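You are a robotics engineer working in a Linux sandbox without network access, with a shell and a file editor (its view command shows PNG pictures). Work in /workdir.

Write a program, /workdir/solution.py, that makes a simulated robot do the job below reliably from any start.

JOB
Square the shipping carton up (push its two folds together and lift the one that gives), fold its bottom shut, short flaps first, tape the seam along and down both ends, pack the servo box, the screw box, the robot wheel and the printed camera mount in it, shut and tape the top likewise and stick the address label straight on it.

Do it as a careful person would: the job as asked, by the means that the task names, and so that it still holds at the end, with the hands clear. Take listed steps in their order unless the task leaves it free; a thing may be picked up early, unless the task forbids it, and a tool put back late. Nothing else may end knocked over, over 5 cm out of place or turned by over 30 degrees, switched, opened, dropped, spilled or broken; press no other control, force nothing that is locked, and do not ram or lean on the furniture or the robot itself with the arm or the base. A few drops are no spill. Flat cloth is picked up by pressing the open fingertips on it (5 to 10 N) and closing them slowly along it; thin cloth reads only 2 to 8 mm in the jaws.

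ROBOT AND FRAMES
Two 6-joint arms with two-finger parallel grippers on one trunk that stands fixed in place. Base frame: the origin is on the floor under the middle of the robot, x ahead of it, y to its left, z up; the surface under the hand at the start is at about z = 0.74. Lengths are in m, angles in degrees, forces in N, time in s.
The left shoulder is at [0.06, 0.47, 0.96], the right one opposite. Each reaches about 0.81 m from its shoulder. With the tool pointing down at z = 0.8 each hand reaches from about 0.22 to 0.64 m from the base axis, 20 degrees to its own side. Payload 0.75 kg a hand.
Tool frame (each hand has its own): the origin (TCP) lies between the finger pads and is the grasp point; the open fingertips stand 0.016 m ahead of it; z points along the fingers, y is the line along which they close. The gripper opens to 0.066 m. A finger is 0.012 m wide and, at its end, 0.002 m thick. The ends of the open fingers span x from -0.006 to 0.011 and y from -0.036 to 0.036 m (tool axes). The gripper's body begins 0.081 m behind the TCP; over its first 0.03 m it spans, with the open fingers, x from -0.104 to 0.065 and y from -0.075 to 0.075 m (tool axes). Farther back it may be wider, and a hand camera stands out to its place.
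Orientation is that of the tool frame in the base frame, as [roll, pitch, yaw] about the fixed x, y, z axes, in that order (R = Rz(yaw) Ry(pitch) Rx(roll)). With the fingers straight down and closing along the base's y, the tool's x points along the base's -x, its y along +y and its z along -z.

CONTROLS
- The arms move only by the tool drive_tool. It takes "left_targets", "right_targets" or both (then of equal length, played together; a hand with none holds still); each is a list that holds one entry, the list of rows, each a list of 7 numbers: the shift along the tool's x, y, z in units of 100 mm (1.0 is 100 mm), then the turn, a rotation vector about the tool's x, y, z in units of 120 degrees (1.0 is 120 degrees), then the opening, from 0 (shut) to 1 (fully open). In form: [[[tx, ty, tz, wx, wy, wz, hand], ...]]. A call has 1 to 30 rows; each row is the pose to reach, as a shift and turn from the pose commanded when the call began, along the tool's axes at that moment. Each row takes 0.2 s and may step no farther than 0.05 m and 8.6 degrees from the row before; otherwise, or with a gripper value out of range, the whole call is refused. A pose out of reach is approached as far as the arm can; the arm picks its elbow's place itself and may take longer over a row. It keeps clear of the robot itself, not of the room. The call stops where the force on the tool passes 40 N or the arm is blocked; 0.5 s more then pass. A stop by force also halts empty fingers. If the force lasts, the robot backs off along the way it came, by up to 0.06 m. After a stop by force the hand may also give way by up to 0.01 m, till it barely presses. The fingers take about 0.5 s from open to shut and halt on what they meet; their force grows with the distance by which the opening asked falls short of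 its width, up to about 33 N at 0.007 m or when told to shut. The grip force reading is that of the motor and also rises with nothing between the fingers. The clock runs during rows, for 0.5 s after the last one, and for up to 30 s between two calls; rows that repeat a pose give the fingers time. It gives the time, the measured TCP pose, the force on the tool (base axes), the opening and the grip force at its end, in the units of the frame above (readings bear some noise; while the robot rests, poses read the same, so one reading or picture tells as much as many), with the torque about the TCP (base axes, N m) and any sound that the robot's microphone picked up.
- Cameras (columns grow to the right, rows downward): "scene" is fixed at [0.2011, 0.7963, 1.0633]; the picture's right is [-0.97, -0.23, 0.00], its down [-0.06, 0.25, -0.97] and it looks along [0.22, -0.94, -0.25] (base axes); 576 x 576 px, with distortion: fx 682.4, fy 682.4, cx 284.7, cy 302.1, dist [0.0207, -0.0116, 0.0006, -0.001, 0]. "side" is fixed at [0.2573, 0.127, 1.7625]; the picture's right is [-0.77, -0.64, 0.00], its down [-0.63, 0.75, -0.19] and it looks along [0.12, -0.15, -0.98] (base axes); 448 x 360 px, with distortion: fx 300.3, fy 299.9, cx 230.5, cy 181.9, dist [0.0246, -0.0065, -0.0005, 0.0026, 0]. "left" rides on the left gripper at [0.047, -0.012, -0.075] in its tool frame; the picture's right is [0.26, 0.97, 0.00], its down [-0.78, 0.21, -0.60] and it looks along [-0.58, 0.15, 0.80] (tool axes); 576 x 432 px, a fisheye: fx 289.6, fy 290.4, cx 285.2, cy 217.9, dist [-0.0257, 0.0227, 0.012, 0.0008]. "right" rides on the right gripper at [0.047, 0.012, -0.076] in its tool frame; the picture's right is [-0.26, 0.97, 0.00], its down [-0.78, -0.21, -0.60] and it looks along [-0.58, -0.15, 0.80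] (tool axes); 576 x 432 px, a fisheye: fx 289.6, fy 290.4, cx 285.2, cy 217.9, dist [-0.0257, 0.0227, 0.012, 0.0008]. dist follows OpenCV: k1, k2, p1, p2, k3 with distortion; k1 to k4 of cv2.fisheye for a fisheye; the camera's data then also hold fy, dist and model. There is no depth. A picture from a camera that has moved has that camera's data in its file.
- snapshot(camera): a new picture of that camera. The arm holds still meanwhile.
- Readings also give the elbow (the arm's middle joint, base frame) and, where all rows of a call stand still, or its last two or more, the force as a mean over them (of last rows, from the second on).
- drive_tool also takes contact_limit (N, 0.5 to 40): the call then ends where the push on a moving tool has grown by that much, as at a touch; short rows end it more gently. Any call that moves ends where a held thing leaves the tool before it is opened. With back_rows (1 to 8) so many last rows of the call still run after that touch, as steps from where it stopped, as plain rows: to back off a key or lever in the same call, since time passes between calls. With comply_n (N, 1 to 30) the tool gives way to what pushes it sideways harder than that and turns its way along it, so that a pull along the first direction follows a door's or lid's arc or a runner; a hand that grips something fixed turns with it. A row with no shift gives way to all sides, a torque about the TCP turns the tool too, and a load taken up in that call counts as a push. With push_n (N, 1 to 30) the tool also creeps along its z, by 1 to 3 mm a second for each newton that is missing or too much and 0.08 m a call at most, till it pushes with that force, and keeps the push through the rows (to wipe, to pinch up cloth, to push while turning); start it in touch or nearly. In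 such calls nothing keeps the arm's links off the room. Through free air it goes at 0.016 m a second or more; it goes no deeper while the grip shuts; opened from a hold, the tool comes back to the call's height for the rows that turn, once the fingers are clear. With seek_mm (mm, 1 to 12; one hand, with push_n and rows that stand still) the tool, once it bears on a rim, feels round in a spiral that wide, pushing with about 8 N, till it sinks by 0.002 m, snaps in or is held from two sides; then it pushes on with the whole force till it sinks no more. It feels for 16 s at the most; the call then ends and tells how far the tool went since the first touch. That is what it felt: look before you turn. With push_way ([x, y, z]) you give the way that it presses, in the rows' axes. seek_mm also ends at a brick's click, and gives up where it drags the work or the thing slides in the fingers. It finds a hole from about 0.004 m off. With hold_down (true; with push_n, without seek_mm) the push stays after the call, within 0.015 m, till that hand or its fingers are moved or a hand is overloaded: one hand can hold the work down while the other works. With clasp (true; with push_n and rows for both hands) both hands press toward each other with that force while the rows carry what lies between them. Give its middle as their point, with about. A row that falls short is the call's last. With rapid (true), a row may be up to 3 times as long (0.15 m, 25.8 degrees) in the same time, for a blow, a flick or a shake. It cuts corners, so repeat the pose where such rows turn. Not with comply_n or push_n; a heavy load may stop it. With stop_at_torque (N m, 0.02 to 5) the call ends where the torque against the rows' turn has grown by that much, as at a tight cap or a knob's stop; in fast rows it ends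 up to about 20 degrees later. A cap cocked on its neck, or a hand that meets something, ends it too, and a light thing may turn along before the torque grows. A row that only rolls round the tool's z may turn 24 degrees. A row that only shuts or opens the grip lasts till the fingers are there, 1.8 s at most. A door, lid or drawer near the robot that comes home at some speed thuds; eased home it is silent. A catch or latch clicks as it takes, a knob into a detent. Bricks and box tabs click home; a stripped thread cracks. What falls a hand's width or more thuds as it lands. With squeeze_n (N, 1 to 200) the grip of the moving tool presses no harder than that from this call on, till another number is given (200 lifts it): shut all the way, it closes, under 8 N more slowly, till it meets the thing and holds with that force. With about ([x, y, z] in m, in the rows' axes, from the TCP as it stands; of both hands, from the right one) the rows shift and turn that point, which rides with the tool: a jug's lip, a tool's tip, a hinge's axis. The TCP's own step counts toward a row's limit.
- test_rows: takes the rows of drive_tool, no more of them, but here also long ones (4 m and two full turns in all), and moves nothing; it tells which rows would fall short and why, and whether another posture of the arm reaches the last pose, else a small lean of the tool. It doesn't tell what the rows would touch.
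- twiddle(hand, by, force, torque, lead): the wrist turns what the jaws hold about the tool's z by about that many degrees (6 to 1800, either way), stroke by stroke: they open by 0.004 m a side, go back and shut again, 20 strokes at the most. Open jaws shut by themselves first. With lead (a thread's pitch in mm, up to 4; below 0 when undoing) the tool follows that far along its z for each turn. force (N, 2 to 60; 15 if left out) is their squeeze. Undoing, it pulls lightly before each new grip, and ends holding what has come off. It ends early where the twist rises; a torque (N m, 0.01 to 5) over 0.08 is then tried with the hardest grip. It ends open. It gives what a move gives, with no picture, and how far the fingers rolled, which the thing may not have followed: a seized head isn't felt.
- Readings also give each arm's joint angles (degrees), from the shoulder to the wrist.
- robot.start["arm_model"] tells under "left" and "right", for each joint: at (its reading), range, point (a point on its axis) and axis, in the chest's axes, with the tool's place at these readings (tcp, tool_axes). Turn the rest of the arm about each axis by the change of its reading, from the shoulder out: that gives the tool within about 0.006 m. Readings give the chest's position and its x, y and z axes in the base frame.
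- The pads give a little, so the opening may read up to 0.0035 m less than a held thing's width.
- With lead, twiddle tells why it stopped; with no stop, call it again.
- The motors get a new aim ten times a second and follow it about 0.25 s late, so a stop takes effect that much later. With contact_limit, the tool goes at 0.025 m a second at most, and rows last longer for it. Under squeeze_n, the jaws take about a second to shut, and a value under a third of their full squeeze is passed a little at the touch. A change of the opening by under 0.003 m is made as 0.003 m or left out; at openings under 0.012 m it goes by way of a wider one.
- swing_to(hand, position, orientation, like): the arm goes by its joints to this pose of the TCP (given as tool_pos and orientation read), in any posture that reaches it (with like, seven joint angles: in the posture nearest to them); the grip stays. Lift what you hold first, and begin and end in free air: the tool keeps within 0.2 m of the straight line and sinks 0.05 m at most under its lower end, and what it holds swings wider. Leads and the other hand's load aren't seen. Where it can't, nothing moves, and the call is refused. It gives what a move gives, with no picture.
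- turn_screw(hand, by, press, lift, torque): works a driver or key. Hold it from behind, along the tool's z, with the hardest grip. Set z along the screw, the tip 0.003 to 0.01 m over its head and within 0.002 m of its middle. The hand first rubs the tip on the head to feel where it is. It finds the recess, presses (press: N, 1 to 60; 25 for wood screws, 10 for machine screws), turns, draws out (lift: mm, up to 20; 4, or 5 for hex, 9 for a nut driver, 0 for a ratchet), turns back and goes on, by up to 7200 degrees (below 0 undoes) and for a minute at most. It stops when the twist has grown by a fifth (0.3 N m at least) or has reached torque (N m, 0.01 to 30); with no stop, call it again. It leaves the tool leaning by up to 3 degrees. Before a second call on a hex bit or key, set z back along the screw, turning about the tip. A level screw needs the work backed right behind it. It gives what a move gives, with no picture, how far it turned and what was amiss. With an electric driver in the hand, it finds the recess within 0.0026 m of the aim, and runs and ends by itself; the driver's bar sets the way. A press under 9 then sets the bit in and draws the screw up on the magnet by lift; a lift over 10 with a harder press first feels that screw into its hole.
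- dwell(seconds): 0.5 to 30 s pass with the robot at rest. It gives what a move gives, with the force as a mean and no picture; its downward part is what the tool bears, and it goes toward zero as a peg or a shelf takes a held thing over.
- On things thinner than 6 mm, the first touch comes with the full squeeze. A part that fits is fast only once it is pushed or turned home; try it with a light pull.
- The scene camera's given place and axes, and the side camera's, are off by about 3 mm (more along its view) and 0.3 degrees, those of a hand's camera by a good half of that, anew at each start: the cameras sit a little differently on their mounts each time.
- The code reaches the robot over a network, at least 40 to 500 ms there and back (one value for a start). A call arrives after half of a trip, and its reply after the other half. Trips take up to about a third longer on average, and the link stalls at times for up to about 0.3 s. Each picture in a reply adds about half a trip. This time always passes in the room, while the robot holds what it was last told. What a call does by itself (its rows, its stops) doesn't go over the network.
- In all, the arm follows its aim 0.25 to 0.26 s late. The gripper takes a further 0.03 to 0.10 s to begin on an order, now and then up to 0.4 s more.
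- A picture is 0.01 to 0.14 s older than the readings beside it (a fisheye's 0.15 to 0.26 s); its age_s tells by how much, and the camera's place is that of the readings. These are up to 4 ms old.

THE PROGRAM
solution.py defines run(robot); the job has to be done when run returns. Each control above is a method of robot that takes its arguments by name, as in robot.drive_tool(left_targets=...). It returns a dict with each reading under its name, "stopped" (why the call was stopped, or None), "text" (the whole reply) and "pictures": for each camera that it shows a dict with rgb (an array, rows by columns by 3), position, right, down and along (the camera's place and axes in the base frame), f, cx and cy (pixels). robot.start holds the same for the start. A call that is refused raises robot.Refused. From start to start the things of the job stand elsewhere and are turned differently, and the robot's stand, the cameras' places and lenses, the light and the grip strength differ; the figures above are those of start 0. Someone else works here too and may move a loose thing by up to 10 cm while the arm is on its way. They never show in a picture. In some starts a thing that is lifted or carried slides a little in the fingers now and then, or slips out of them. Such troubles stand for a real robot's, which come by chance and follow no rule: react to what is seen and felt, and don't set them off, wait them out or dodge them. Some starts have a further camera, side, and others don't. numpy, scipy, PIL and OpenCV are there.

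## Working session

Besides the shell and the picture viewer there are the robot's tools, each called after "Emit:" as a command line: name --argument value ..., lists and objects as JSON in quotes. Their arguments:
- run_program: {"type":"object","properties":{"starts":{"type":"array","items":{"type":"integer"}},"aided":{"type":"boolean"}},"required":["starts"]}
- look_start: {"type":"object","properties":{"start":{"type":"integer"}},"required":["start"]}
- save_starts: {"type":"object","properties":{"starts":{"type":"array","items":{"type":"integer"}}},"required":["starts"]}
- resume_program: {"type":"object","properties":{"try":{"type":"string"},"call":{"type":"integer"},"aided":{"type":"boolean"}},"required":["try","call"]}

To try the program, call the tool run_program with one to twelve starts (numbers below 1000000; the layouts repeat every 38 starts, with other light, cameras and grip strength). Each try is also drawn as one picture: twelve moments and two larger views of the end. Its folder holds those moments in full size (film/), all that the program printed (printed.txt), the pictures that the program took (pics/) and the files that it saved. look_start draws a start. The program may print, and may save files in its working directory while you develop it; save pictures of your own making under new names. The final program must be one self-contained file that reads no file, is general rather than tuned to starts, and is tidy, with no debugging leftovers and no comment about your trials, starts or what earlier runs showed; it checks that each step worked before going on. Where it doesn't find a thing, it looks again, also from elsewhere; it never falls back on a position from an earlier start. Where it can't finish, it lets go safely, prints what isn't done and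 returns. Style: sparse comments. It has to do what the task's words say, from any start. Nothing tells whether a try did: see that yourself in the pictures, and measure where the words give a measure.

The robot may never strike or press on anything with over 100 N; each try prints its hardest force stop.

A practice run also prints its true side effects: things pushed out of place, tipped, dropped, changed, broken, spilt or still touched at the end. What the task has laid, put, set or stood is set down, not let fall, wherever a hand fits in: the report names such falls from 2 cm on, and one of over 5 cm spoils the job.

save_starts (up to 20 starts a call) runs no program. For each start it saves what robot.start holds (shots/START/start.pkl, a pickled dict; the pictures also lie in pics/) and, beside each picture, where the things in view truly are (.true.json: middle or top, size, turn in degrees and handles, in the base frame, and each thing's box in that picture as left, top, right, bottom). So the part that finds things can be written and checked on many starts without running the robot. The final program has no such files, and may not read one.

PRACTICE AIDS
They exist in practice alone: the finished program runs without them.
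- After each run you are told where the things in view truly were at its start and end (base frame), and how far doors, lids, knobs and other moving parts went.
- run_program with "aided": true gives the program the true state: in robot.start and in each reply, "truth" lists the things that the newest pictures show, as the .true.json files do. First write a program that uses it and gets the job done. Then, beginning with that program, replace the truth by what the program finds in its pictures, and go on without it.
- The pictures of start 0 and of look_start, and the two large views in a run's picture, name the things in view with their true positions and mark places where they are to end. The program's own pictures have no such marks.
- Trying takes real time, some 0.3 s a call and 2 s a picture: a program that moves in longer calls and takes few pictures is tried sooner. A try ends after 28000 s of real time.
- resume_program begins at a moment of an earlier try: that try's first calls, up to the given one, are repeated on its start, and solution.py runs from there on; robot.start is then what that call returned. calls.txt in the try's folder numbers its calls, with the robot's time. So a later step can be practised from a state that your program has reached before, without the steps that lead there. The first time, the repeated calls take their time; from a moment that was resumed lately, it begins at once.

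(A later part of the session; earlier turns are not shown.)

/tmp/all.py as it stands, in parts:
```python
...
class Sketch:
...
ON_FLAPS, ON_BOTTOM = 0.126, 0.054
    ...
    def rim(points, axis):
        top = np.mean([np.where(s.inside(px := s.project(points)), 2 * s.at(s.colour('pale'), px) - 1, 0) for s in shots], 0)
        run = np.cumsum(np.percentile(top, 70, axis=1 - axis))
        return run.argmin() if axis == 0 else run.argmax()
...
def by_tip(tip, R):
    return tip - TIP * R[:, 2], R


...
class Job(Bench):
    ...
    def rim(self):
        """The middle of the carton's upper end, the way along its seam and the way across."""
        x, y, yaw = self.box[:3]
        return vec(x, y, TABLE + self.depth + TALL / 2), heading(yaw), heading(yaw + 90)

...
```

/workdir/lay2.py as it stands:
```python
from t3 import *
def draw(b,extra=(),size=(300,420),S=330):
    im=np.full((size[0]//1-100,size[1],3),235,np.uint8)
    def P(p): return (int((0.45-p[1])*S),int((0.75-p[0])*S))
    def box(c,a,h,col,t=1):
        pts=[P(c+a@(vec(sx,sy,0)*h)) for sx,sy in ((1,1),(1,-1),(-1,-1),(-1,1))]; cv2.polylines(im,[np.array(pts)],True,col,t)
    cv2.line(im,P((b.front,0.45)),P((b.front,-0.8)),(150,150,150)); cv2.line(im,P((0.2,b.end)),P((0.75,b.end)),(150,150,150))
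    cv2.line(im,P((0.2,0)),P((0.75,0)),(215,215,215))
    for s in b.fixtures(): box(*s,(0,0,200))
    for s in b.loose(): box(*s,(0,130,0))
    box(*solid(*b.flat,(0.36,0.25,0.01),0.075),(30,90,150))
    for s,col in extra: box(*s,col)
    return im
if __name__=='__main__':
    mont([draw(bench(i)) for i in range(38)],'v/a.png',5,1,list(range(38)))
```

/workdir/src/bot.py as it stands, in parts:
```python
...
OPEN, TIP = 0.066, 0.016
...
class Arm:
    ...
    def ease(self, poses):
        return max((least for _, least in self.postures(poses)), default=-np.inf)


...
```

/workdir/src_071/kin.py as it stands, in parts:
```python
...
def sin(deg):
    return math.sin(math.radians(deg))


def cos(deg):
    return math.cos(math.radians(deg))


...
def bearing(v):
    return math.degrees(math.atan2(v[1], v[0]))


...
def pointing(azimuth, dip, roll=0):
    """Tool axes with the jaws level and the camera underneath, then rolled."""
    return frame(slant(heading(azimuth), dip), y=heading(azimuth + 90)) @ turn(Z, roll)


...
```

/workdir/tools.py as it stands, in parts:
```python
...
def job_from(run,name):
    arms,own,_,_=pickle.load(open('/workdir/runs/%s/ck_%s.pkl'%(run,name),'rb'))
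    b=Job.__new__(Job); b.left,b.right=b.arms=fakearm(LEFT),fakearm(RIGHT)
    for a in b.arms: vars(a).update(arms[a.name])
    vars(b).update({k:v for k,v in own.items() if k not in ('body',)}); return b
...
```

```bash
cd /workdir && cat src/bot.py src/job6.py
```

```text
# -------------------------------------------------------------------- arms

YIELD = vec(0.65, 0.121, 0.095, 0.35, 0.3, 1.0)
DRAG, DRAG_PER_TORQUE = vec(0.13, 0.17, 0.46, 0.17, 0.2, 0.25), vec(0, 0.07, 0, 0.3, 0, 0)
FAULTS = np.r_[1.2, 0.3, 0.3, 3.0, 2.0, 3.0, [0.002] * 3, [0.003] * 3, [0.005] * 3]
OPEN, TIP = 0.066, 0.016
FREE = np.zeros(3)


def between(a, b, t):
    return (a[0] + (b[0] - a[0]) * t, a[1] @ spun(rotvec(a[1].T @ b[1]) * t), *(u + (v - u) * t for u, v in zip(a[2:], b[2:])))


class Arm:
    """One arm in true coordinates: it allows for its joints' offsets, sag and friction."""

    def __init__(self, side, reply):
        self.side, self.name = side, 'left' if side == LEFT else 'right'
        self.faults, self.way = 0 * FAULTS, np.zeros(6)
        self.white = self.fingers = None
        self.carry()
        self.read(reply)
        self.opening = self.gap
        self.rest()

    def carry(self, width=0.0, origin=None, nose=FREE, weight=0.0):
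        self.width, self.origin, self.nose, self.weight = width, origin, nose, weight

    def read(self, reply):
        R = Rot.from_euler('xyz', reply[self.name + '_orientation'], degrees=True).as_matrix()
        self.reading = vec(*reply[self.name + '_tool_pos']), R
        rough = np.delete(vec(*reply[self.name + '_joint angles']), 2)
        fine = follow(self.side, rough, *self.reading)
        self.angles = fine if fine is not None and np.abs(fine - rough).max() < 0.3 else rough
        self.gap, self.force = reply[self.name + '_finger_gap'], vec(*reply[self.name + '_ft_force'])

    def rest(self):
        self.sent, self.goal, self.aim = self.reading, self.pose, self.q
        self.trim, self.push = np.zeros(6), FREE

    def recalibrate(self, faults):
        self.aim, self.faults = self.aim + (faults - self.faults)[:6], faults
        self.goal = self.posed(self.aim)

    def posed(self, q):
        p, R = forward(self.side, q)
        return p + self.faults[12:], R

    def solve(self, q, p, R):
        return follow(self.side, q, p - self.faults[12:], R)

    @property
    def q(self):
        return self.angles + self.faults[:6]

    @property
    def pose(self):
        return self.posed(self.q)

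    @property
    def short(self):
        return self.goal[0] - self.pose[0]

    def command(self, p, R, push):
        """What to send so that the tool comes to a pose and pushes there with a force."""
        q = self.solve(self.aim, p, R)
        if q is None or margin(q) < -2:
            raise Failed('the %s hand cannot reach %s' % (self.name, np.round(p, 2)))
        self.way = np.clip(self.way + (q - self.aim) / 0.15, -1, 1)
        self.trim = self.trim * math.exp(-norm(q - self.aim) / 150)
        self.aim, self.goal, self.push = q, (p, R), push
        load = torques(self.side, q, [(push, self.nose), (self.weight * Z, self.nose / 2)])
        q = q - self.faults[:6] + YIELD * load + self.way * (DRAG + DRAG_PER_TORQUE * np.abs(load)) + self.trim
        q[2] = max(q[2], 13)
        return forward(self.side, q)

    def correct(self, gain=1.0, most=6.0):
        error = self.aim - self.q
        error[np.abs(error) < 0.1] = 0
        self.way = np.where(error * self.way < 0, np.sign(error), self.way)
        self.trim = np.clip(self.trim + gain * error, -most, most)

    def postures(self, poses):
        return postures(self.side, [(pose[0] - self.faults[12:], pose[1]) for pose in poses])

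    def ease(self, poses):
        return max((least for _, least in self.postures(poses)), default=-np.inf)


class Robot:
    def __init__(self, robot):
        self.api = robot
        self.left, self.right = self.arms = Arm(LEFT, robot.start), Arm(RIGHT, robot.start)
        self.heard = ''

    def take(self, reply):
        for arm in self.arms:
            arm.read(reply)
        self.heard += ' '.join(line for line in reply['text'].split('\n') if line.startswith('heard')) + ' '
        return reply

    def move(self, ways, step=0.04, spin=7.0, insist=0, **options):
        """Takes each arm through its waypoints (place, axes, opening, push); None keeps a value. False if stopped."""
        now = {arm: (*arm.goal, arm.opening, arm.push) for arm in ways}
        rows = []
        for k in range(max(map(len, ways.values()))):
            then = {}
            for arm, way in ways.items():
                point = (tuple(way[min(k, len(way) - 1)]) + (None,) * 4)[:4]
                then[arm] = tuple(old if new is None else new for old, new in zip(now[arm], point))
            n = math.ceil(max(max(norm(then[arm][0] - now[arm][0]) / step, angle_between(then[arm][1], now[arm][1]) / spin,
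                                  norm(then[arm][3] - now[arm][3]) / 4, 0.5) for arm in ways) - 1e-6)
            rows += [{arm: between(now[arm], then[arm], (i + 1) / n) for arm in ways} for i in range(n)]
            now = then
        self.heard = ''
        for _ in range(insist + 1):
            kept = {arm: dict(vars(arm)) for arm in ways}
            try:
                orders = [{arm: (*arm.command(p, R, push), gap) for arm, (p, R, gap, push) in row.items()} for row in rows]
            except Failed:
                for arm in ways:
                    vars(arm).update(kept[arm])
                raise
            rows = rows[self.play(orders, **options):]
            if not rows:
                return True
        return False

    def play(self, orders, **options):
        """Sends the orders in steps that the controls accept; gives how many of them were carried out."""
        last = {arm: (*arm.sent, arm.opening) for arm in self.arms}
        steps = []
        for k, order in enumerate(orders):
            order = {**last, **order}
            n = math.ceil(max(max(norm(order[arm][0] - last[arm][0]) / 0.0495, angle_between(order[arm][1], last[arm][1]) / 8.5, 1)
                              for arm in last))
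            steps += [(k, {arm: between(last[arm], order[arm], (i + 1) / n) for arm in last}) for i in range(n)]
            last = order
        size = math.ceil(len(steps) / math.ceil(len(steps) / 30))
        for i in range(0, len(steps), size):
            part, targets = steps[i:i + size], {}
            for arm in last:
                p0, R0 = arm.sent
                targets[arm.name + '_targets'] = [[
                    [*map(float, R0.T @ (p - p0) * 10), *map(float, np.degrees(rotvec(R0.T @ R)) / 120), float(np.clip(gap / OPEN, 0, 1))]
                    for p, R, gap in (row[arm] for _, row in part)]]
            reply = self.take(self.api.drive_tool(**targets, **options))
            row = re.search(r'stopped in row (\d+)', reply['text'])
            k, reached = part[min(int(row[1]), len(part)) - 1 if row else -1]
            for arm in last:
                *arm.sent, arm.opening = reached[arm]
            if not self.went(reply):
                return k
        return len(orders)

    def went(self, reply):
        """Whether a move ran to its end. A lost load is a failure."""
        halted = [arm for arm in self.arms if reply['stopped'] or arm.name + ' hand out of reach' in reply['text']]
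        for arm in halted:
            arm.rest()
        for arm in self.arms:
            if arm.width and (arm.gap < arm.width - 0.008 or arm.name + ' hand): the held thing left' in (reply['stopped'] or '')):
                arm.carry()
                raise Failed('something slipped out of the %s hand' % arm.name)
        return not halted

    def settle(self, *arms, within=0.002, tries=2):
        for _ in range(tries):
            off = [arm for arm in arms if norm(arm.short) > within]
            if off:
                for arm in off:
                    arm.correct()
                self.move({arm: [()] for arm in off})

    def grip(self, arm, opening, **options):
        return self.move({arm: [(None, None, opening)] * 2}, **options)

    def wait(self, seconds):
        self.take(self.api.dwell(seconds=seconds))

    def swing(self, arm, q):
        kept = dict(vars(arm))
        arm.aim, arm.trim = q, np.zeros(6)
        p, R = arm.command(*arm.posed(q), FREE)
        try:
            reply = self.take(self.api.swing_to(hand=arm.name, position=p.tolist(), like=np.insert(q, 2, 0).tolist(),
                                                orientation=Rot.from_matrix(R).as_euler('xyz', degrees=True).tolist()))
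        except self.api.Refused:
            vars(arm).update(kept)
            return False
        arm.sent = p, R
        return self.went(reply)

    def route(self, arm, path, height, opening):
        """Waypoints to the start of a path in a posture that suits it; where only a swing gets there, the arm swings now."""
        p, R = path[0][:2]
        first, last = (highest(arm, *pose, height) for pose in (arm.goal, (p, R)))
        for q, least in sorted(arm.postures(path), key=lambda k: -min(k[1], 14) - k[1] / 100 - 4 * (k[0][4] * arm.aim[4] > 0)):
            if least < -5:
                break
            q0, q1, start, end = arm.solve(arm.aim, *first), arm.solve(q, *last), first[0], last[0]
            shares = np.linspace(0, 1, math.ceil(max(norm(end - start) / 0.04, np.abs(q1 - q0).max() / 7, 1)) + 1)[1:]
            bowed = [(*arm.posed(q0 + (q1 - q0) * t), opening) for t in shares]
            straight = [(start + (end - start) * t, pose[1], opening) for t, pose in zip(shares, bowed)]
            level = [(vec(*bow[0][:2], pose[0][2]), *pose[1:]) for bow, pose in zip(bowed, straight)]
            for way in (straight, bowed, level):
                if joins(arm, [first] + way, q1) and min(pose[0][2] for pose in way) > min(start[2], end[2]) - 0.02:
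                    return [first] + way + [(p, R, opening)]
            self.move({arm: [first]})
            if self.swing(arm, q1):
                return [(p, R, opening)]
        raise Failed('the %s hand cannot reach %s' % (arm.name, np.round(p, 2)))

    def travel(self, paths, height, opening=None):
        """Brings each arm to the start of its path by way of a safe height."""
        ways = {arm: self.route(arm, path, height, opening) for arm, path in paths.items()}
        longest = max(map(len, ways.values()))
        ways = {arm: way[:-1] + (way[-2:-1] or [()]) * (longest - len(way)) + way[-1:] for arm, way in ways.items()}
        if not self.move(ways, step=0.045, spin=8) and any(norm(arm.pose[0] - path[0][0]) > 0.012 for arm, path in paths.items()):
            raise Failed('something is in the way of the hands')

    def look(self, arm):
        shot = Shot(self.api.snapshot(camera=arm.name)['pictures'][arm.name], arm.white, arm)
        shot.fingers = arm.fingers if arm.gap > 0.06 else None
        return shot


def highest(arm, p, R, height):
    """The pose over p, up to a height and leaning as little as may be, that the arm still reaches."""
    axis = np.cross(p - shoulder(arm.side), Z)
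    poses = ((vec(p[0], p[1], z), turn(axis, lean) @ R) for z in np.arange(height, p[2], -0.02) for lean in range(0, 41, 8))
    least = min(arm.ease([(p, R)]) - 1, 4)
    return next((pose for pose in poses if arm.ease([(p, R), pose]) > least), (p, R))


def joins(arm, way, end):
    q = arm.aim
    for pose in way:
        q = arm.solve(q, *pose[:2])
        if q is None or margin(q) < 2 or abs(q[4]) < 8:
            return False
    return np.abs(q - end).max() < 20

    def cage(self, by, shift):
        """Paths on which the open hands, each astride one of two opposite upright edges, turn the carton and shift it."""
        def path(arm, corner, dip, follow):
            poses, home = [], 120 if arm is self.left else -100
            for out, up, t in [(0.014, 0.06, 0), (0.014, 0, 0)] + [(0.001, 0, t) for t in np.linspace(0, 1, 7)] + [(0.014, 0, 1), (0.014, 0.06, 1)]:
                yaw = self.box[2] + by * t
                away = yaw + corner
                tip = top + t * shift + turn(Z, yaw) @ (np.sign(heading(corner)) * (0.1085, 0.0785, 0)) + (out - 0.033) * heading(away)
                lean = away + np.clip((1 - follow) * wrap(home - away), -32, 32)
                poses.append(by_tip(tip + (up - 0.035) * Z, frame(slant(-heading(lean), dip), y=heading(away - 90))))
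            return poses

        top, plans = self.rim()[0], []
        for corner in (45, 135, 225, 315):
            if abs(wrap(self.box[2] + by / 2 + corner - 120)) < 65:
                best = {arm: max(((self.grade(arm, poses, OPEN, self.fixtures()), poses) for dip in dips for follow in (1, 0.6, 0.2)
                                  for poses in [path(arm, corner + 90 - 90 * arm.side, dip, follow)]), key=lambda plan: plan[0])
                        for arm, dips in ((self.left, (55, 63, 47)), (self.right, (68, 76, 60)))}
                plans.append((min(grade for grade, _ in best.values()), {arm: poses for arm, (_, poses) in best.items()}))
        return max(plans, key=lambda plan: plan[0])

    def turn_box(self, yaw, about=False):
        """Turns the standing carton to a direction, or by half a turn more, and brings it back to the site."""
        for _ in range(8):
            by, shift = yaw - 180 * about - self.box[2], flat(self.site - self.box[:3])
            if abs(by) < 6 and norm(shift) < 0.022:
                self.box[2] += 180 * about
                return
            for strokes in (1, 2, 3, 4):
                grade, paths = self.cage(by / strokes, shift)
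                if grade > 0.6 and abs(by) < 100 * strokes:
                    break
            self.bot.travel(paths, self.height, OPEN)
            self.bot.settle(*self.arms, within=0.004, tries=1)
            self.bot.move({arm: path[1:3] for arm, path in paths.items()}, step=0.015, insist=1)
            self.follow({arm: path[3:-2] for arm, path in paths.items()}, 0.014)
            self.bot.move({arm: path[-2:] for arm, path in paths.items()}, step=0.02, insist=1)
            guess = self.box + np.r_[shift[:2], by / strokes, np.zeros(5)]
            self.see_box(guess, (guess + self.box) / 2, self.box)
        raise Failed('the carton could not be turned')

    def tip_over(self):
        """Clasps the end walls by their upper near corners and lays the carton on its far wall, the open end towards the robot."""
        def at(arm, spot, force, out=0.0):
            way = u * arm.side
            return (*by_pad(spot - (0.108 + out) * way, bearing(way), 55, OPEN), force * way)

        if self.tube is not None:
            return
        self.turn_box(-83)
        top, u, w = self.rim()
        corner = top - 0.06 * w - 0.016 * Z
        edge = flat(top) + (self.front + 0.025 + 0.105 * abs(u[0]) - top[0]) / w[0] * w + TABLE * Z
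        reach = math.hypot(0.138, corner[2] - TABLE)
        arc = [edge + reach * (sin(a) * w + cos(a) * Z) for a in (6, 16, 26, 36, 44, 50)]
        spots = [corner, corner + 0.02 * Z, edge + (reach + 0.004) * Z] + arc
        self.bot.travel({arm: [at(arm, corner + 0.04 * Z, 0, 0.02)] + [at(arm, spot, 0) for spot in spots] for arm in self.arms}, self.height, OPEN)
        self.bot.move({arm: [at(arm, corner, 0, 0.015)] for arm in self.arms})
        self.bot.settle(*self.arms)
        self.tube = np.r_[(edge + ON_FLAPS * w)[:2], self.box[2], 90]
        self.bot.move({arm: [at(arm, corner, force) for force in (0, 3, 6)] for arm in self.arms}, step=0.008)
        for spot in spots[1:]:
            self.bot.move({arm: [at(arm, spot, 6)] for arm in self.arms}, step=0.01, insist=1)
        self.bot.move({arm: [at(arm, arc[-1], 0), at(arm, arc[-1], 0, 0.02), at(arm, arc[-1] + 0.06 * Z, 0, 0.025)] for arm in self.arms}, step=0.015)
        self.see_carton()
        if self.tube is None:
            raise Failed('the carton did not tip over')

    def stowing(self, name, height=0.0):
        """The right hand with an item over its place in the carton, leaning so that it keeps off the flaps."""
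        (top, u, w), (along, side) = self.rim(), SLOTS[name]
        end = np.sign(along)
        R = turn(w, -6 * end) @ turn(u, 13 * side) @ pointing(bearing(-end * u), 90)
        along = np.interp(height, (0.035, 0.05), (along, end * min(abs(along), 0.03)))
        return flat(top) + along * u + 0.032 * side * w + (TABLE + 0.038 + height) * Z, R

    def lower(self, name):
        """Brings the held item down into the carton; False if something is in the way."""
        arm = self.right
        for height in (0.09, 0.075, 0.062, 0.05, 0.035, 0.018, 0):
            self.bot.move({arm: [self.stowing(name, height)]}, step=0.02)
            if arm.pose[0][2] > self.stowing(name, height)[0][2] + 0.012:
                return False
            self.bot.settle(arm, within=0.003, tries=int(height in (0.09, 0.035)))
        return True

    def upright_grip(self, name, place):
        """The grade of the right hand's best grip from straight above, across the item's narrow side, and that grip."""
        solids = self.obstacles(name)
        grips = [grasp for grasp in grasps(name) if grasp[1] == 90 and (grasp[0] % 180 == 0 or name in ROUND_ABOUT)]
        return max((self.grade(self.right, [holding(place, grasp), hover(holding(place, grasp))], OPEN, solids), grasp)
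                   for grasp in grips)

    def convey(self, name):
        """Brings an item within the right hand's reach."""
        spots = [np.r_[self.dock + (dx, dy), yaw] for dy in (0, -0.015, 0.015) for dx in (0, 0.03, 0.06) for yaw in range(0, 360, 30)]
        grades = [self.upright_grip(name, spot)[0] for spot in spots]
        spots = [spot for spot, grade in zip(spots, grades) if grade > max(0.6 * max(grades), 0)]
        grade, grasp, target, arm = max(((*self.plan_shift(arm, name, spots), arm) for arm in self.arms), key=lambda plan: plan[0])
        if grade <= 0:
            return self.nudge(name)
        self.shift(arm, name, grasp, target)

    def stow(self, name):
        arm, (grade, grasp) = self.right, self.upright_grip(name, self.items[name])
        if grade <= 0 or not self.pick(arm, name, grasp):
            return
        self.bot.travel({arm: [self.stowing(name, 0.16), self.stowing(name)]}, self.height)
        if self.lower(name):
            self.open(arm, 0.013)
        above = arm.pose[0][2] - self.stowing(name)[0][2]
        self.bot.move({arm: [self.stowing(name, height) for height in (0.035, 0.05, 0.16) if height > above]}, step=0.025, insist=1)
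        if arm.width:
            self.put_down(arm, arm.origin, self.height)
        self.see_box(self.box)

    def stowed(self, name):
        """Whether an item shows on the carton's floor, seen from straight above."""
        self.rest(self.left)
        self.bot.travel({self.right: [self.stowing(name, 0.2)]}, self.height, OPEN)
        place, score = spot_item([self.bot.look(self.right)], name, around(self.box, 0.11))
        top, u, w = self.rim()
        return score > 0.15 and (np.abs((place - top)[:2] @ np.c_[u, w][:2]) < (LONG / 2, WIDE / 2)).all()

    def pack(self):
        for name in list(self.items):
            for _ in range(6):
                self.spread()
                if self.stowed(name):
                    del self.items[name]
                    break
                if self.upright_grip(name, self.items[name])[0] < 0.3:
                    self.convey(name)
                    self.see_box(self.box)
                self.stow(name)
            else:
                raise Failed('the %s could not be packed' % name)
```

```bash
cd /workdir && cat src/plan.py src/job7.py; cat sm.py | head -40
```

```text
# ----------------------------------------------------------------- planning

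def grasps(name):
    """Turn against the item, dip and width of each grip on two opposite sides."""
    colour, size = ITEMS[name]
    turns = range(0, 360, 30) if colour == 'orange' else (90, 270) if colour == 'yellow' else (0, 180, 90, 270)
    return [(k, dip, size[0] if k % 180 else size[1]) for k in turns for dip in (90, 78, 66, 54, 42, 102, 114)
            if size[0] < 0.06 or k % 180 == 0]


def holding(place, grasp):
    return vec(place[0], place[1], TABLE + 0.021), pointing(place[2] + grasp[0], grasp[1])


def hover(pose, by=0.1):
    return pose[0] + by * unit(Z - pose[1][:, 2]), pose[1]


def moved(pose, by):
    return (pose[0] + by, *pose[1:])


def edge_on(tip, azimuth, dip, across=None):
    """Shut fingers with the flat of their tip ahead, the camera towards the robot."""
    return by_tip(tip, frame(slant(heading(azimuth), dip), x=heading(wrap(azimuth + 90, 180) + 180 if across is None else across)))


def by_pad(spot, azimuth, dip, gap):
    """Open fingers, one over the other, with the end of the lower one's pad at a spot."""
    p, R = edge_on(spot, azimuth, dip)
    return p + R[:, 1] * np.sign(R[2, 1]) * gap / 2, R, gap


def near_fold(place, skew, dip=55, raised=0.0):
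    """The left hand at the fold that stays down; raised turns that fold up about the front wall's other end."""
    tip = vec(place[0], place[1], TABLE + 0.001) + heading(place[2]) * (LONG / 2 - 0.003 - LONG * cos(raised)) + Z * LONG * sin(raised)
    return edge_on(tip, place[2] + skew, 55 + (dip - 55) * raised / 50)


def far_fold(place, square):
    """The right hand with the edge of its tip in the fold that rises."""
    tip = vec(place[0], place[1], TABLE + 0.0077) + heading(place[2]) * (LONG / 2 + 0.003 + WIDE * cos(square))
    return edge_on(tip + Z * (WIDE - 0.017) * sin(square), place[2] + 180, 70)


def stand_path(start, end, depth, along, dip):
    """The left hand on the upper flap while the tube turns from its front wall onto the end that is depth from its middle."""
    path = []
    for t in np.linspace(0, 1, 10):
        x, y, yaw = start[:3] + (end - start[:3]) * t
        u, tip = heading(yaw), 90 * t
        centre = vec(x, y, TABLE + 0.0785 * cos(tip) + depth * sin(tip))
        path.append((centre + turn(u, 90 - tip) @ (along * u + 0.0769 * heading(yaw + 90) + 0.115 * Z),
                     turn(u, min(90 - tip, 72)) @ pointing(yaw, dip)))
    return path


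def standing_up(arm, start, end, depth):
    return max((stand_path(start, end, depth, *grip) for grip in ((-0.04, 50), (-0.055, 50), (-0.055, 42), (-0.055, 57), (-0.06, 35))),
               key=lambda path: min(arm.ease(path), 14))


def pressing(side, places, spot, dip):
    """An open hand on one spot of the flat carton at each of its places."""
    tips = [vec(x, y, TABLE + 0.009) + turn(Z, yaw) @ vec(*spot, 0) for x, y, yaw in places]
    azimuth = bearing(tips[0] + tips[-1] - 2 * shoulder(side)) - (places[0][2] + places[-1][2]) / 2
    return [by_tip(tip, pointing(azimuth + place[2], dip)) for tip, place in zip(tips, places)]


def on_label(end, yaw, dip, skew):
    """The left hand on the faces of the label's end, which slopes down by dip."""
    R = turn(heading(yaw + 90), dip) @ frame(heading(yaw + skew), x=heading(yaw + skew - 90))
    return by_tip(end + 0.013 * slant(heading(yaw), dip), R)


SLOTS = {'servo box': (-0.03, 1), 'screw box': (-0.025, -1), 'robot wheel': (0.045, -1), 'camera mount': (0.035, 1)}
ROUND_ABOUT = 'robot wheel', 'camera mount'

    def plan_label(self):
        """The left hand's skew against the label, and its way onto the loose end and off the feeder."""
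        def grade(skew, path):
            laying = [on_label(aim - back * u + up * Z, bearing(u), dip, skew) for back, up, dip in ((0, 0.075, 20), (0.06, 0.01, 25))]
            return min(self.grade(self.left, path, 0.03, [solid(*self.box[:3], (0.218, 0.158, 0.106))]), self.left.ease(laying) / 12, 0.7)

        (x, y, yaw), (top, u, w) = self.label, self.rim()
        way, aim = heading(yaw), top - 0.045 * u - LABEL_ASIDE * w
        end = vec(x, y, LABEL_Z + 0.002) - LABEL[0] / 2 * way
        steps = (0.032, 0.03), (0.03, 0.005), (0, 0), (0.01, 0.03), (0.035, 0.09)
        return max(((skew, [on_label(end - back * way + up * Z, yaw, dip, skew) for back, up in steps])
                    for skew in (0, -15, 15, -30, 30, -45) for dip in (20, 27, 34)), key=lambda plan: grade(*plan))

    def take_label(self):
        """Pinches the label's loose end and peels it off the feeder; gives the hand's skew against it."""
        arm = self.left
        self.rest(self.right)
        for wide in (1.0, 1.3, 1.0):
            found = find_label(self.watch(vec(*self.label[:2], LABEL_Z), [arm], wide), around(self.label, 0.16))
            if found is not None and norm((found - self.label) * (1, 1, 0.002)) < 0.012:
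                break
            self.label = self.label if found is None else found
        else:
            raise Failed('the label is not on its feeder')
        skew, path = self.plan_label()
        self.bot.travel({arm: path}, self.height, 0.024)
        self.bot.move({arm: path[1:2]})
        self.bot.settle(arm)
        self.bot.move({arm: path[2:3]}, step=0.015)
        self.bot.settle(arm, within=0.003, tries=1)
        self.bot.grip(arm, 0, squeeze_n=15)
        self.bot.wait(0.5)
        self.bot.move({arm: path[3:]}, step=0.012, insist=2)
        return skew

    def smoothing(self, along, gap, height=0.0, push=FREE):
        top, u, w = self.rim()
        return (*by_tip(top + along * u - LABEL_ASIDE * w + (height + 0.002) * Z, pointing(bearing(-u), 65)), gap, push)

    def lay_label(self, skew):
        """Lines the held label up over the near flap, lays it down and presses its far end on; False if the hand is empty."""
        def at(back, up, dip=20, gap=0.0):
            return (*on_label(end - back * u + up * Z, yaw, dip, skew), gap)

        left, right, (top, u, w) = self.left, self.right, self.rim()
        end = aim = top - 0.045 * u - 0.008 * w + 0.002 * Z
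        yaw, guess = bearing(u), np.r_[aim[:2], bearing(u), aim[2] + 0.075]
        self.bot.travel({right: [(aim + 0.18 * u + 0.17 * Z, pointing(bearing(-u), 55))]}, HIGH, OPEN)
        self.bot.travel({left: [at(0, 0.075), at(0.014, 0.006, 25), at(0.07, 0.012, 25)]}, 0.97)
        for _ in range(4):
            self.bot.settle(left)
            shots = [self.bot.look(right)]
            fit = max((Fit(shots, lambda x: [held_label(*x)], guess + (0, 0, k, 0), (0.012, 0.012, 10, 0.005), (24, 16, 10, 6, 4, 3)[skip:])
                       for k in (0, -12, 12) for skip in (0, 2)), key=lambda fit: fit.share)
            if fit.share < 0.3:
                return False
            off = (guess - fit.x) * (1 if fit.share > 0.65 else 0.5)
            end, yaw = end + flat(off), yaw + off[2]
            if norm(off[:3] * (1, 1, 0.002)) < 0.005:
                break
            self.bot.move({left: [at(0, 0.075)]})
        end = end + (0.008 - LABEL_ASIDE) * w
        self.bot.move({left: [at(0, 0.075)]})
        self.bot.settle(left)
        for pose in (at(0, 0.052), at(0.003, 0.035), at(0.007, 0.02, 22), at(0.01, 0.007, 25)):
            self.bot.move({left: [pose]}, step=0.01)
            left.correct(0.5)
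        self.bot.travel({right: [self.smoothing(0.045, 0.04, 0.03), self.smoothing(0, 0.04)]}, 0.9, 0.04)
        self.bot.settle(right)
        for along in (0.045, 0.015):
            self.bot.move({right: [self.smoothing(along, 0.04, 0.008), self.smoothing(along, 0.04, 0, -6 * Z), ()]}, step=0.012)
            if along > 0.02:
                self.bot.move({right: [self.smoothing(along, 0.04, 0.008)]})
        self.bot.move({left: [at(0.01, 0.011, 25, 0.014)] * 3 + [at(0.06, 0.011, 25, 0.014), at(0.09, 0.08, 35, OPEN)]}, step=0.01, insist=2, squeeze_n=200)
        return True

    def smooth_label(self):
        """The left hand steadies the carton while the right hand strokes the label from end to end."""
        top, u, w = self.rim()
        steady = [(*by_tip(top - 0.088 * u + 0.04 * w + up * Z, pointing(bearing(u), 50)), 0.03, -force * Z) for up, force in ((0.04, 0), (0.002, 0), (0.002, 12))]
        self.bot.travel({self.left: steady}, 0.9, 0.03)
        self.bot.move({self.left: steady}, step=0.015)
        for gap in (0.052, 0.018):
            for end in (-0.052, 0.052):
                self.bot.move({self.right: [self.smoothing(self.right.goal[0] @ u - top @ u - 0.007, None, 0.012), self.smoothing(0, gap, 0.012), (),
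                                            self.smoothing(0, gap, 0, -5 * Z), self.smoothing(end, gap, 0, 2 * np.sign(end) * u - 5 * Z)]}, step=0.012)
        self.bot.move({self.left: steady[::-1], self.right: [self.smoothing(0.052, 0.018), self.smoothing(0.052, 0.018, 0.05)]}, step=0.02)

    def stick_label(self):
        for _ in range(3):
            skew = self.take_label()
            if self.lay_label(skew):
                self.smooth_label()
                shots, (top, u, w) = self.see_box(self.box), self.rim()
                fit = Fit(shots, lambda x: [label(*x, top[2] + 0.002)], np.r_[(top - LABEL_ASIDE * w)[:2], bearing(u)], PLACE, (20, 12, 6, 4, 3))
                if fit.share < 0.5 or abs(fit.x[2] - bearing(u)) > 6:
                    raise Failed('the label does not lie straight')
                return
            self.bot.grip(self.left, OPEN, squeeze_n=200)
        raise Failed('the label could not be taken')

    def let_go(self):
        """Lays down what the hands hold and takes them clear."""
        for arm in self.arms:
            if arm.origin is None:
                arm.carry()
                self.bot.move({arm: [(*arm.pose, None, FREE)]}, step=0.02, insist=1)
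                self.open(arm)
            self.bot.move({arm: [(None, None, None, FREE), highest(arm, *arm.goal, arm.goal[0][2] + 0.06)]}, step=0.02, insist=1)
        if self.right.weight:
            self.lay_gun()
        for arm in sorted(self.arms, key=lambda arm: -arm.side * arm.goal[0][1]):
            if arm.width:
                self.put_down(arm, arm.origin, self.height)
            self.rest(arm)

    def review(self):
        """Looks where the things are after a mishap."""
        if self.gun is None:
            return
        if self.items:
            shots = self.views(SURVEY + FARTHER)
            found = {name: find_item(shots, name, WHOLE_TOP) for name in self.items}
            self.items.update({name: place for name, place in found.items() if place is not None})
        self.see_carton()
        if self.astray:
            self.retrieve_gun()
import sys,re,glob,collections
from tools import runs
for d in runs(int(sys.argv[1])):
    out=[]; c=collections.Counter()
    for l in open(d+'/say.txt'):
        w=l.split()
        if len(w)<3: continue
        if w[2]=='MARK':
            out.append(w[3]+'@'+w[0]+''.join(' %s%d'%(k,v) for k,v in c.items() if v>{'tape':2,'crease':2,'fold_long':1,'fold_short':1,'lower':4,'bend':1,'STOP':1,'pick':99}.get(k,0))); c.clear()
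        elif w[2] in ('tape','crease','fold_long','fold_short','STOP','SHORT','lower','bend','NO','drag','nudge','search'): c[w[2]]+=1
        elif w[2]=='FAILED': out.append(str(dict(c))+' '+' '.join(w)[:260]); c.clear()
        elif w[2]=='smooth_label': out.append(' '.join(w[5:8]))
    print(d.split('start')[-1]+':',', '.join(o for o in out if ' ' in o or o.startswith('label')))
```

```bash
cd /workdir && cat tools.py | head -90; cat t25.py | head -30; cat src/main_dev.py
```

```text
import cv2, numpy as np, json, pickle, glob, os, sys
open('/tmp/all.py','w').write(''.join(open(_f).read() for _f in ['/workdir/src/%s.py'%n for n in 'kin cam bot see shapes scene room plan'.split()]+sorted(glob.glob('/workdir/src/job*.py'))))
exec(compile(open('/tmp/all.py').read(),'/tmp/all.py','exec'))
np.set_printoptions(precision=4, suppress=True, linewidth=200)
def mm(v): return (np.asarray(v)*1000).round().astype(int)
def mont(files, out='v/a.png', cols=3, scale=1.0, labels=None):
    ims=[cv2.imread(f) if isinstance(f,str) else f for f in files]
    ims=[cv2.resize(i,None,fx=scale,fy=scale,interpolation=cv2.INTER_CUBIC if scale>1 else cv2.INTER_AREA) if scale!=1 else i.copy() for i in ims]
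    h=max(i.shape[0] for i in ims); w=max(i.shape[1] for i in ims)
    rows=(len(ims)+cols-1)//cols
    M=np.zeros((rows*h,cols*w,3),np.uint8)
    for k,i in enumerate(ims):
        if labels: cv2.putText(i,str(labels[k]),(4,16),cv2.FONT_HERSHEY_SIMPLEX,0.5,(0,255,255),1)
        M[(k//cols)*h:(k//cols)*h+i.shape[0],(k%cols)*w:(k%cols)*w+i.shape[1]]=i
    cv2.imwrite(out,M)
def loadpic(f):
    j=json.load(open(f[:-4]+'.json')); j['rgb']=cv2.imread(f)[...,::-1].copy(); return j
def runs(n):
    return sorted(glob.glob('/workdir/runs/%03d_*'%n),key=lambda d:int(''.join(c for c in d.split('start')[-1] if c.isdigit())))
def last(): return max(int(os.path.basename(d).split('_')[0]) for d in glob.glob('/workdir/runs/*'))
def log(d): return [json.loads(l) for l in open(d+'/log.jsonl')]
def fakearm(side,angles=None,faults=None):
    a=Arm.__new__(Arm); a.side=side; a.name='left' if side==LEFT else 'right'; a.faults=np.zeros(15) if faults is None else np.r_[faults,np.zeros(3)][:15]; a.angles=None if angles is None else np.array(angles); return a
def picfiles(d): return [f for f in sorted(glob.glob(d+'/pics/*.png'),key=lambda f:int(os.path.basename(f).split('_')[0])) if not os.path.basename(f).startswith('000')]
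def shots(d,arms=None,sel=None):
    """(shot, log entry) of each picture of a run"""
    L=[j for j in log(d) if j['pic']]; F=picfiles(d); F=F[len(F)-len(L):]; out=[]; white={}
    for k,(f,j) in enumerate(zip(F,L)):
        if sel is not None and k not in sel and k-len(L) not in sel: continue
        n=j['pic'][0]; a=None
        if n in ('left','right'):
            a=arms[n] if arms else fakearm(LEFT if n=='left' else RIGHT,faults=j[n]['faults']); a.angles=np.array(j[n]['angles'])
        s=Shot(loadpic(f),j.get('white',{}).get(n) and np.array(j['white'][n]),a); s.file=f; out.append((s,j))
    return out
def things(js):
    T={}
    for j in js:
        for t in j['truth'] or []: T[t['name'].replace('shipping carton ','')]=t
    return T
def pics(d,cams=('',),out='v/a.png',cols=4,scale=0.7,sel=None,crop=None):
    f=[x for x in picfiles(d) if any(c in os.path.basename(x) for c in cams)]
    if sel is not None: f=f[sel] if isinstance(sel,slice) else [f[i] for i in sel]
    ims=[cv2.imread(x) for x in f]
    if crop: ims=[i[crop[1]:crop[3],crop[0]:crop[2]] for i in ims]
    mont(ims,out,cols,scale,[os.path.basename(x)[:-4] for x in f]); print(d,len(f))
def ik(side,p,R): return [(q.round(0),round(margin(q))) for q in inverse(side,p,R)]
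def unroll(s,box,depth,pitch=0.001):
    top=vec(box[0],box[1],TABLE+depth+TALL/2+0.003); u,w=heading(box[2]),heading(box[2]+90)
    k=np.arange(-0.2,0.2,pitch); a=np.arange(-0.07,0.07,pitch)
    line=top+np.clip(k,-0.1085,0.1085)[:,None]*u-np.maximum(np.abs(k)-0.1085,0)[:,None]*Z
    n=np.where(np.abs(k)[:,None]>0.1085,np.sign(k)[:,None]*u,Z)
    P=line[None]+a[:,None,None]*w; px=s.project(P); v=s.eye-line; face=(v*n).sum(1)/np.linalg.norm(v,axis=1)>0.1
    im=s.at(s.rgb,px)[...,::-1]*(face&s.inside(px))[...,None]
    g=(np.clip(s.at(s.a-s.b,px)/1.2,0,1)*255*face).astype(np.uint8)[...,None].repeat(3,2)
    return im.astype(np.uint8),g
def job_from(run,name):
    arms,own,_,_=pickle.load(open('/workdir/runs/%s/ck_%s.pkl'%(run,name),'rb'))
    b=Job.__new__(Job); b.left,b.right=b.arms=fakearm(LEFT),fakearm(RIGHT)
    for a in b.arms: vars(a).update(arms[a.name])
    vars(b).update({k:v for k,v in own.items() if k not in ('body',)}); return b
def iv(v): return ','.join('%d'%round(x) for x in v)
def trace(d,lo,hi,side='right'):
    for j in log(d):
        if lo<=j['n']<=hi and not j['pic']:
            a=fakearm(LEFT if side=='left' else RIGHT,j[side]['angles'],j[side]['faults']); p,R=a.pose
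            print(j['n'],iv(p*1000),'q',iv(a.angles),'aim',iv(j[side]['aim']),'sh',iv(np.array(j[side]['short'])*1000),'F',iv(j[side]['force']),'g%.0f'%(j[side]['gap']*1000),j['heard'][7:],j['stopped'] and 'STOP' or '')
def guntrace(d,lo,hi):
    from scipy.optimize import least_squares
    for j in log(d):
        T=things([j]); g=T.get('red tape gun'); c0=T.get('shipping carton')
        if not(lo<=j['n']<=hi) or j['pic'] or not g or not c0: continue
        a=fakearm(RIGHT,j['right']['angles'],j['right']['faults']); p,R=a.pose
        c,h,H=np.array(g['centre']),np.array(g['handles'][0]),np.column_stack([Z,Y,-X])
        def held(x):
            G=R@turn(Y,x[2])@turn(X,x[3])@H
            return p-G@(GUN_GRIP+vec(x[0],0,x[1]))+R[:,1]*x[4],G
        def res(x):
            o,G=held(x); return np.r_[(o-c)/0.001,(o+G@vec(-0.094,-0.018,0)-h)/0.001,x/vec(0.02,0.02,20,20,0.003)]
        G=held(least_squares(res,np.zeros(5),x_scale=[0.01,0.01,5,5,0.01]).x)[1]; ro=c+G@vec(0.141,-0.05,0)
        u=heading(c0['yaw']); u=u*np.sign(-u[1]); w=np.cross(Z,u); f=np.array(c0['centre']); top=f+w*0.0769*np.sign(0.35-f[0])+(TALL/2+0.003)*Z; B=np.column_stack([u,w,Z]); gg=B.T@G
        print(j['n'],'n',iv(R.T@(ro-p)*1000),'ro',iv((ro-top)@B*1000),'phi %.0f'%math.degrees(math.atan2(-gg[2,0],-gg[0,0])),'sh',iv(np.array(j['right']['short'])@B*1000),'box',iv(f*1000),j['heard'][7:])
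def wire(s,faces,col=(0,255,0),im=None):
    im=s.rgb[...,::-1].copy() if im is None else im
    for c,a,b in faces:
        P=[c+a*t for t in np.linspace(0,1,6)]+[c+a+b*t for t in np.linspace(0,1,6)]+[c+b+a*t for t in np.linspace(1,0,6)]+[c+b*t for t in np.linspace(1,0,6)]
        cv2.polylines(im,[(s.project(np.array(P))*16).astype(np.int32)],True,col,1,cv2.LINE_AA,4)
    return im
def timeline(d,lo,hi,names=('shipping carton',),side='right'):
    for j in log(d):
        if lo<=j['n']<=hi:
from lay2 import *
b=bench(24,Job); b.choose_site()
solids=b.fixtures(); L=[]
for x in np.arange(0.265,0.40,0.015):
  for y in np.arange(-0.285,-0.15,0.015):
    for yaw in range(-105,-44,5):
        place=vec(x,y,yaw); spread=flat_print(place)
        sp=min(clearance(spread, solids[1:]), clearance(spread + 0.06 * Z, solids[1:]) - 0.004); st=clearance(spread, solids[:1])
        if sp<0.003 or st<0.003: continue
        fars = [far_fold(place, square) for square in (0, 45, 90)]; back = 0.015 * heading(yaw)
        rc=clearance(hand_points(fars + [moved(fars[0], back)], 0), solids); re=b.right.ease(fars)
        if rc<0.004 or re<8: continue
        for skew in (12,0,-12):
          for flip in (0,180):
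            f=lambda p:(p[0],p[1]@turn(Z,flip))
            low=f(near_fold(place,skew)); le=b.left.ease([low]); lc=clearance(hand_points([low, moved(low, -back)], 0), solids)
            if le<4 or lc<0.004: continue
            ra=max(b.left.ease([f(near_fold(place, skew, dip, raised)) for raised in (0, 25, 52)]) for dip in (55,45,35))
            up=b.left.ease(standing_up(b.left, place, b.site, ON_FLAPS))
            L.append((min(le/14,lc/0.015,ra/10,up/7,sp/0.008,st/0.008),round(x,3),round(y,3),yaw,skew,flip,'le %d lc %d ra %d up %d sp %d st %d'%(le,lc*1e3,max(ra,-9),max(up,-9),sp*1e3,st*1e3)))
for fl in (0,180):
  for l in sorted([l for l in L if l[5]==fl])[::-1][:8]: print('%.2f'%l[0],*l[1:])


def _wrap(cls, name, after=None):
    old = getattr(cls, name)
    def new(self, *a, **k):
        r = old(self, *a, **k)
        say(name, *(after(self, r, *a) if after else ()))
        return r
    setattr(cls, name, new)


_best_fit = best_fit
def best_fit(*a, **k):
    f = _best_fit(*a, **k)
    say('fit', iv(f.x * np.r_[1000, 1000, np.ones(len(f.x) - 2)]), 'share %.2f' % f.share, *state())
    return f


_move = Robot.move
def _moved(self, ways, *a, **k):
    r = _move(self, ways, *a, **k)
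    self.moved = list(ways)
    if self.heard.strip() and not self.loud: say('~', self.heard.strip()[7:], gun_state(JOB).split('ro')[-1])
    if getattr(self, 'loud', False) and not k.get('spin') == 8: hands('')
    return r
Robot.move = _moved


def stages(job, todo, ck=None):
    import traceback
    if ck: restore(job, '/workdir/runs/%s/ck_%s.pkl' % ck)
    for name, step in todo:
        for k in range(TRIES):
            try:
                if k: job.let_go(); job.review()
                step()
                mark(job, name)
                break
            except Exception as e:
                say('FAILED', repr(e), *[l.strip()[20:] for l in traceback.format_exc().split('\n') if 'line' in l][-4:] * (not isinstance(e, Failed) or 'reach [' in repr(e) or 'way of' in repr(e) or 'slipped' in repr(e)))
                if k == 0: mark(job, 'failed_' + name)
                if k + 1 == TRIES or not isinstance(e, Failed): return print('FAILED', repr(e))
    job.let_go()


TRIES = 4


def true_rim(job):
    top, u, w = job.rim(); c = truth().get('shipping carton')
    if not c: return top, u, w
    u = heading(c['yaw']) * np.sign(heading(c['yaw']) @ u); w = np.cross(Z, u); f = np.array(c['centre'])
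    return f + w * 0.0769 * np.sign((top - f) @ w) + TALL / 2 * Z, u, w


def gun_state(job):
    from scipy.optimize import least_squares
    g = truth().get('red tape gun')
    if not g or not job.right.weight: return ''
    p, R = job.right.pose
    c, h, H = np.array(g['centre']), np.array(g['handles'][0]), np.column_stack([Z, Y, -X])
    def held(x):
        G = R @ turn(Y, x[2]) @ turn(X, x[3]) @ H
        return p - G @ (GUN_GRIP + vec(x[0], 0, x[1])) + R[:, 1] * x[4], G
    def res(x):
        o, G = held(x)
        return np.r_[(o - c) / 0.001, (o + G @ vec(-0.094, -0.018, 0) - h) / 0.001, x / vec(0.02, 0.02, 20, 20, 0.003)]
    G = held(least_squares(res, np.zeros(5), x_scale=[0.01, 0.01, 5, 5, 0.01]).x)[1]
    ro = c + G @ vec(0.141, -0.05, 0); top, u, w = true_rim(job); B = np.column_stack([u, w, Z]); g = B.T @ G
    return 'n %s/%s ro %s phi %.0f/%.0f' % (iv(R.T @ (ro - p) * 1000), iv(job.right.nose * 1000), iv((ro - top - 0.003 * Z) @ B * 1000), math.degrees(math.atan2(-g[2, 0], -g[0, 0])), math.degrees(math.asin(g[2, 2])))


_hands = hands
def hands(tag=''):
    _hands(tag + ' ' + (gun_state(JOB) if 'JOB' in globals() else ''))
_jinit = Job.__init__
def _jstart(self, robot):
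    _jinit(self, robot)
    global JOB
    JOB = self
Job.__init__ = _jstart
for _n in ('fold_short', 'crease', 'fold_long', 'hold_shut', 'take_gun', 'lay_gun', 'tape', 'stand', 'spread', 'tip_over'):
    _wrap(Job, _n, lambda s, r, *a: state())
_wrap(Job, 'lower', lambda s, r, *a: (a[0], r, iv(s.right.short * 1000), iv(s.box * np.r_[1000, 1000, np.ones(6)]), *state()))
_least = least_tape
def least_tape(*a):
    r = _least(*a); say('least_tape %.2f' % r); return r
_tape = Job.tape
def _taping(self):
    truth(['scene']); r = _tape(self); truth(['scene']); return r
Job.tape = _taping
_see_roller = Job.see_roller
def _sr(self, *a):
    r = _see_roller(self, *a)
    if not r: say('NO ROLLER', a)
    truth(['scene'] * 0)
    return r
Job.see_roller = _sr
def label_state():
    T = truth(['scene']); l, c = T.get('address label'), T.get('shipping carton')
    if not l or not c: return (l and iv(np.array(l['centre']) * 1000),)
    top, u, w = true_rim(JOB)
    return 'label', iv((np.array(l['centre']) - top) @ np.column_stack([u, w, Z]) * 1000), 'yaw %.0f' % wrap(l['yaw'] - c['yaw'] - 90, 180), l['foot_top_z']
for _n in ('take_label', 'lay_label', 'smooth_label'):
    _wrap(Job, _n, lambda s, r, *a: (r, *label_state()))
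for _n in ('bend', 'drag', 'nudge', 'search'):
    _wrap(Job, _n, lambda s, r, *a: ())
def item_state(s, r, arm, name, grasp, *a):
    t = truth().get(name.replace('camera', 'printed camera'))
    return arm.name[0], name[:5], r, grasp[:2], iv(s.items[name] * (1000, 1000, 1)), t and iv(np.array(t['centre']) * 1000)
for _n in ('pick', 'shift'):
    _wrap(Job, _n, item_state)
def gun_truth():
    g = truth().get('red tape gun')
    return g and '%s %.0f tilt %s' % (iv(np.array(g['centre']) * 1000), g['yaw'], g.get('tilt'))
_fallen = find_fallen
def find_fallen(shots):
    r = _fallen(shots); say('fallen', r if r is None else iv(r * (1000, 1000, 1, 1)), 'true', gun_truth()); return r
for _n in ('topple', 'retrieve_gun'):
    _wrap(Job, _n, lambda s, r, *a: (gun_truth(),))
```

```bash
cd /workdir && cat > t26.py <<'E'
from tools import *
b=job_from('080_start13','packed')
print(b.box, b.site, b.front)
arc = ((-25, 0.054, 0), (-10, 0.052, 0.1), (5, 0.052, 0.15), (18, 0.052, 0.22), (30, 0.05, 0.33), (42, 0.048, 0.42), (55, 0.045, 0.44),(68, 0.042, 0.38), (82, 0.04, 0.4), (92, 0.04, 0.5))
def at_long(self, arm, inward, height, skew, dd):
    top, u, w = self.rim()
    way = w * arm.side
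    tip = top - (0.113 - inward) * way + (height + 0.004) * Z + np.interp(inward, (0.005, 0.025), (0.02, 0.004)) * u * arm.side
    return (*by_tip(tip, pointing(bearing(u * arm.side)+skew, 50 - 5 * arm.side+dd)), OPEN)
for depth in (ON_BOTTOM,ON_FLAPS):
  b.depth=depth
  for y in (-0.11,-0.14,-0.17):
    for x in (0.33,0.35,0.37,0.39,0.41,0.43):
        b.box=np.r_[x,y,-82,90,-32,89,-32,89]
        out=[]
        for arm in b.arms:
            for skew,dd in ((0,0),(0,-8),(15*arm.side,0),(30*arm.side,0)):
                path=[at_long(b,arm,-0.055,0.11,skew,dd),at_long(b,arm,-0.055,0.05,skew,dd)]+[at_long(b,arm,r*sin(a),r*cos(a),skew,dd) for a,r,_ in arc]
                out.append('%3d'%max(arm.ease(path),-9))
            out.append('|')
        print('%.3f'%depth,y,x,*out)
E
python3 t26.py; grep -n "def margin" -A12 src/kin.py; grep -n "spread\|FAILED" runs/080_start13/say.txt | tail -12 | cut -c1-260
```

```text
[  0.4214  -0.1397 -81.5686  92.0248 -37.8054   0.8977 -36.031    0.0415] [  0.38  -0.14 -82.  ] 0.28
0.054 -0.11 0.33  10   0   6  18 |  29  29  30  18 |
0.054 -0.11 0.35  12   1   6  17 |  24  25  31  20 |
0.054 -0.11 0.37  14   3   7  16 |  18  21  27  22 |
0.054 -0.11 0.39  16   5   8  16 |  -9  14  23  25 |
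0.054 -0.11 0.41  18   7  10  15 |  -9  -9  11  24 |
0.054 -0.11 0.43  20   9  12  16 |  -9  -9  -9  18 |
0.054 -0.14 0.33  13   3  11  22 |  32  32  30  18 |
0.054 -0.14 0.35  15   4  11  21 |  28  29  32  20 |
0.054 -0.14 0.37  17   6  12  20 |  24  24  31  23 |
0.054 -0.14 0.39  19   7  13  20 |  15  19  26  25 |
0.054 -0.14 0.41  21   9  15  20 |  -9   5  22  27 |
0.054 -0.14 0.43  19  11  16  20 |  -9  -9   3  23 |
0.054 -0.17 0.33  17   6  16  19 |  35  35  31  19 |
0.054 -0.17 0.35  19   8  17  18 |  31  31  33  21 |
0.054 -0.17 0.37  19  10  17  18 |  27  27  33  23 |
0.054 -0.17 0.39  17  12  18  16 |  22  23  30  25 |
0.054 -0.17 0.41  15  13  16  15 |   6  17  25  28 |
0.054 -0.17 0.43  12  15  14  13 |  -9  -9  20  27 |
0.126 -0.11 0.33  18   8  16  25 |  24  33  38  28 |
0.126 -0.11 0.35  20  11  16  24 |   4  24  31  30 |
0.126 -0.11 0.37  22  12  17  24 |  -9   1  19  32 |
0.126 -0.11 0.39  24  13  18  24 |  -9  -9  -9  23 |
0.126 -0.11 0.41  26  15  20  24 |  -9  -9  -9   0 |
0.126 -0.11 0.43  29  17  21  24 |  -9  -9  -9  -9 |
0.126 -0.14 0.33  22  10  20  29 |  33  36  39  28 |
0.126 -0.14 0.35  23  12  21  29 |  22  32  38  30 |
0.126 -0.14 0.37  25  14  22  29 |  -9  20  30  32 |
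0.126 -0.14 0.39  28  17  23  28 |  -9  -9  16  33 |
0.126 -0.14 0.41  27  19  24  27 |  -9  -9  -9  22 |
0.126 -0.14 0.43  24  20  26  24 |  -9  -9  -9  -9 |
0.126 -0.17 0.33  26  13  24   0 |  38  39  40  29 |
0.126 -0.17 0.35  26  15  23  -9 |  31  35  41  31 |
0.126 -0.17 0.37  23  17  20  -9 |  18  29  37  33 |
0.126 -0.17 0.39  19  20  17  -9 |  -9  14  27  35 |
0.126 -0.17 0.41  13  22  13  -9 |  -9  -9  10  31 |
0.126 -0.17 0.43   1  21   5  -9 |  -9  -9  -9  18 |
136:def margin(q):
137-    return np.minimum(q - Q_LOW, Q_HIGH - q).min()
138-
139-
140-def follow(side, q, p, R):
141-    """The posture for a pose that continues from q, or None."""
142-    return min((q + wrap(s - q) for s in inverse(side, p, R)), key=lambda s: np.abs(s - q).sum(), default=None)
143-
144-
145-def postures(side, poses):
146-    """The joint angles from which a path can be followed, each with the least margin on it."""
147-    found = []
148-    for first in inverse(side, *poses[0][:2]):
96:635 #465 spread (341,-148,792 99) btf=-24 fbf=90 ftf=-35 lw=88 rbf=90
103:715 #519 spread (344,-147,792 100) btf=-24 ftf=-35 lbf=90 lw=88 rbf=90
104:724 #522 spread (344,-147,792 100) bbf=90 btf=-24 ftf=-35 lw=88 rbf=90
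111:804 #575 spread (344,-147,792 100) btf=-24 ftf=-35 lbf=90 lw=88 rbf=90
112:813 #578 spread (344,-147,792 100) btf=-24 fbf=90 ftf=-35 lw=88 rbf=90
119:882 #627 spread (339,-148,792 98) btf=-24 ftf=-35 lbf=90 lw=88 rbf=90
120:888 #630 spread (339,-148,792 98) btf=-24 fbf=90 ftf=-35 lbf=90 lw=88
128:981 #696 spread (343,-148,792 98) btf=-33 ftf=-36 lbf=90 lw=88 rbf=90
135:1050 #734 FAILED Failed('the right hand cannot reach [ 0.59 -0.12  0.97]') line 1599, in fold_long line 1589, in bend_long line 490, in travel line 486, in route
139:1068 #748 FAILED Failed('the right hand cannot reach [ 0.59 -0.11  0.97]') line 1599, in fold_long line 1589, in bend_long line 490, in travel line 486, in route
141:1084 #759 FAILED Failed('the right hand cannot reach [ 0.59 -0.12  0.97]') line 1599, in fold_long line 1589, in bend_long line 490, in travel line 486, in route
144:1103 #773 FAILED Failed('the right hand cannot reach [ 0.59 -0.11  0.97]') line 1599, in fold_long line 1589, in bend_long line 490, in travel line 486, in route
```

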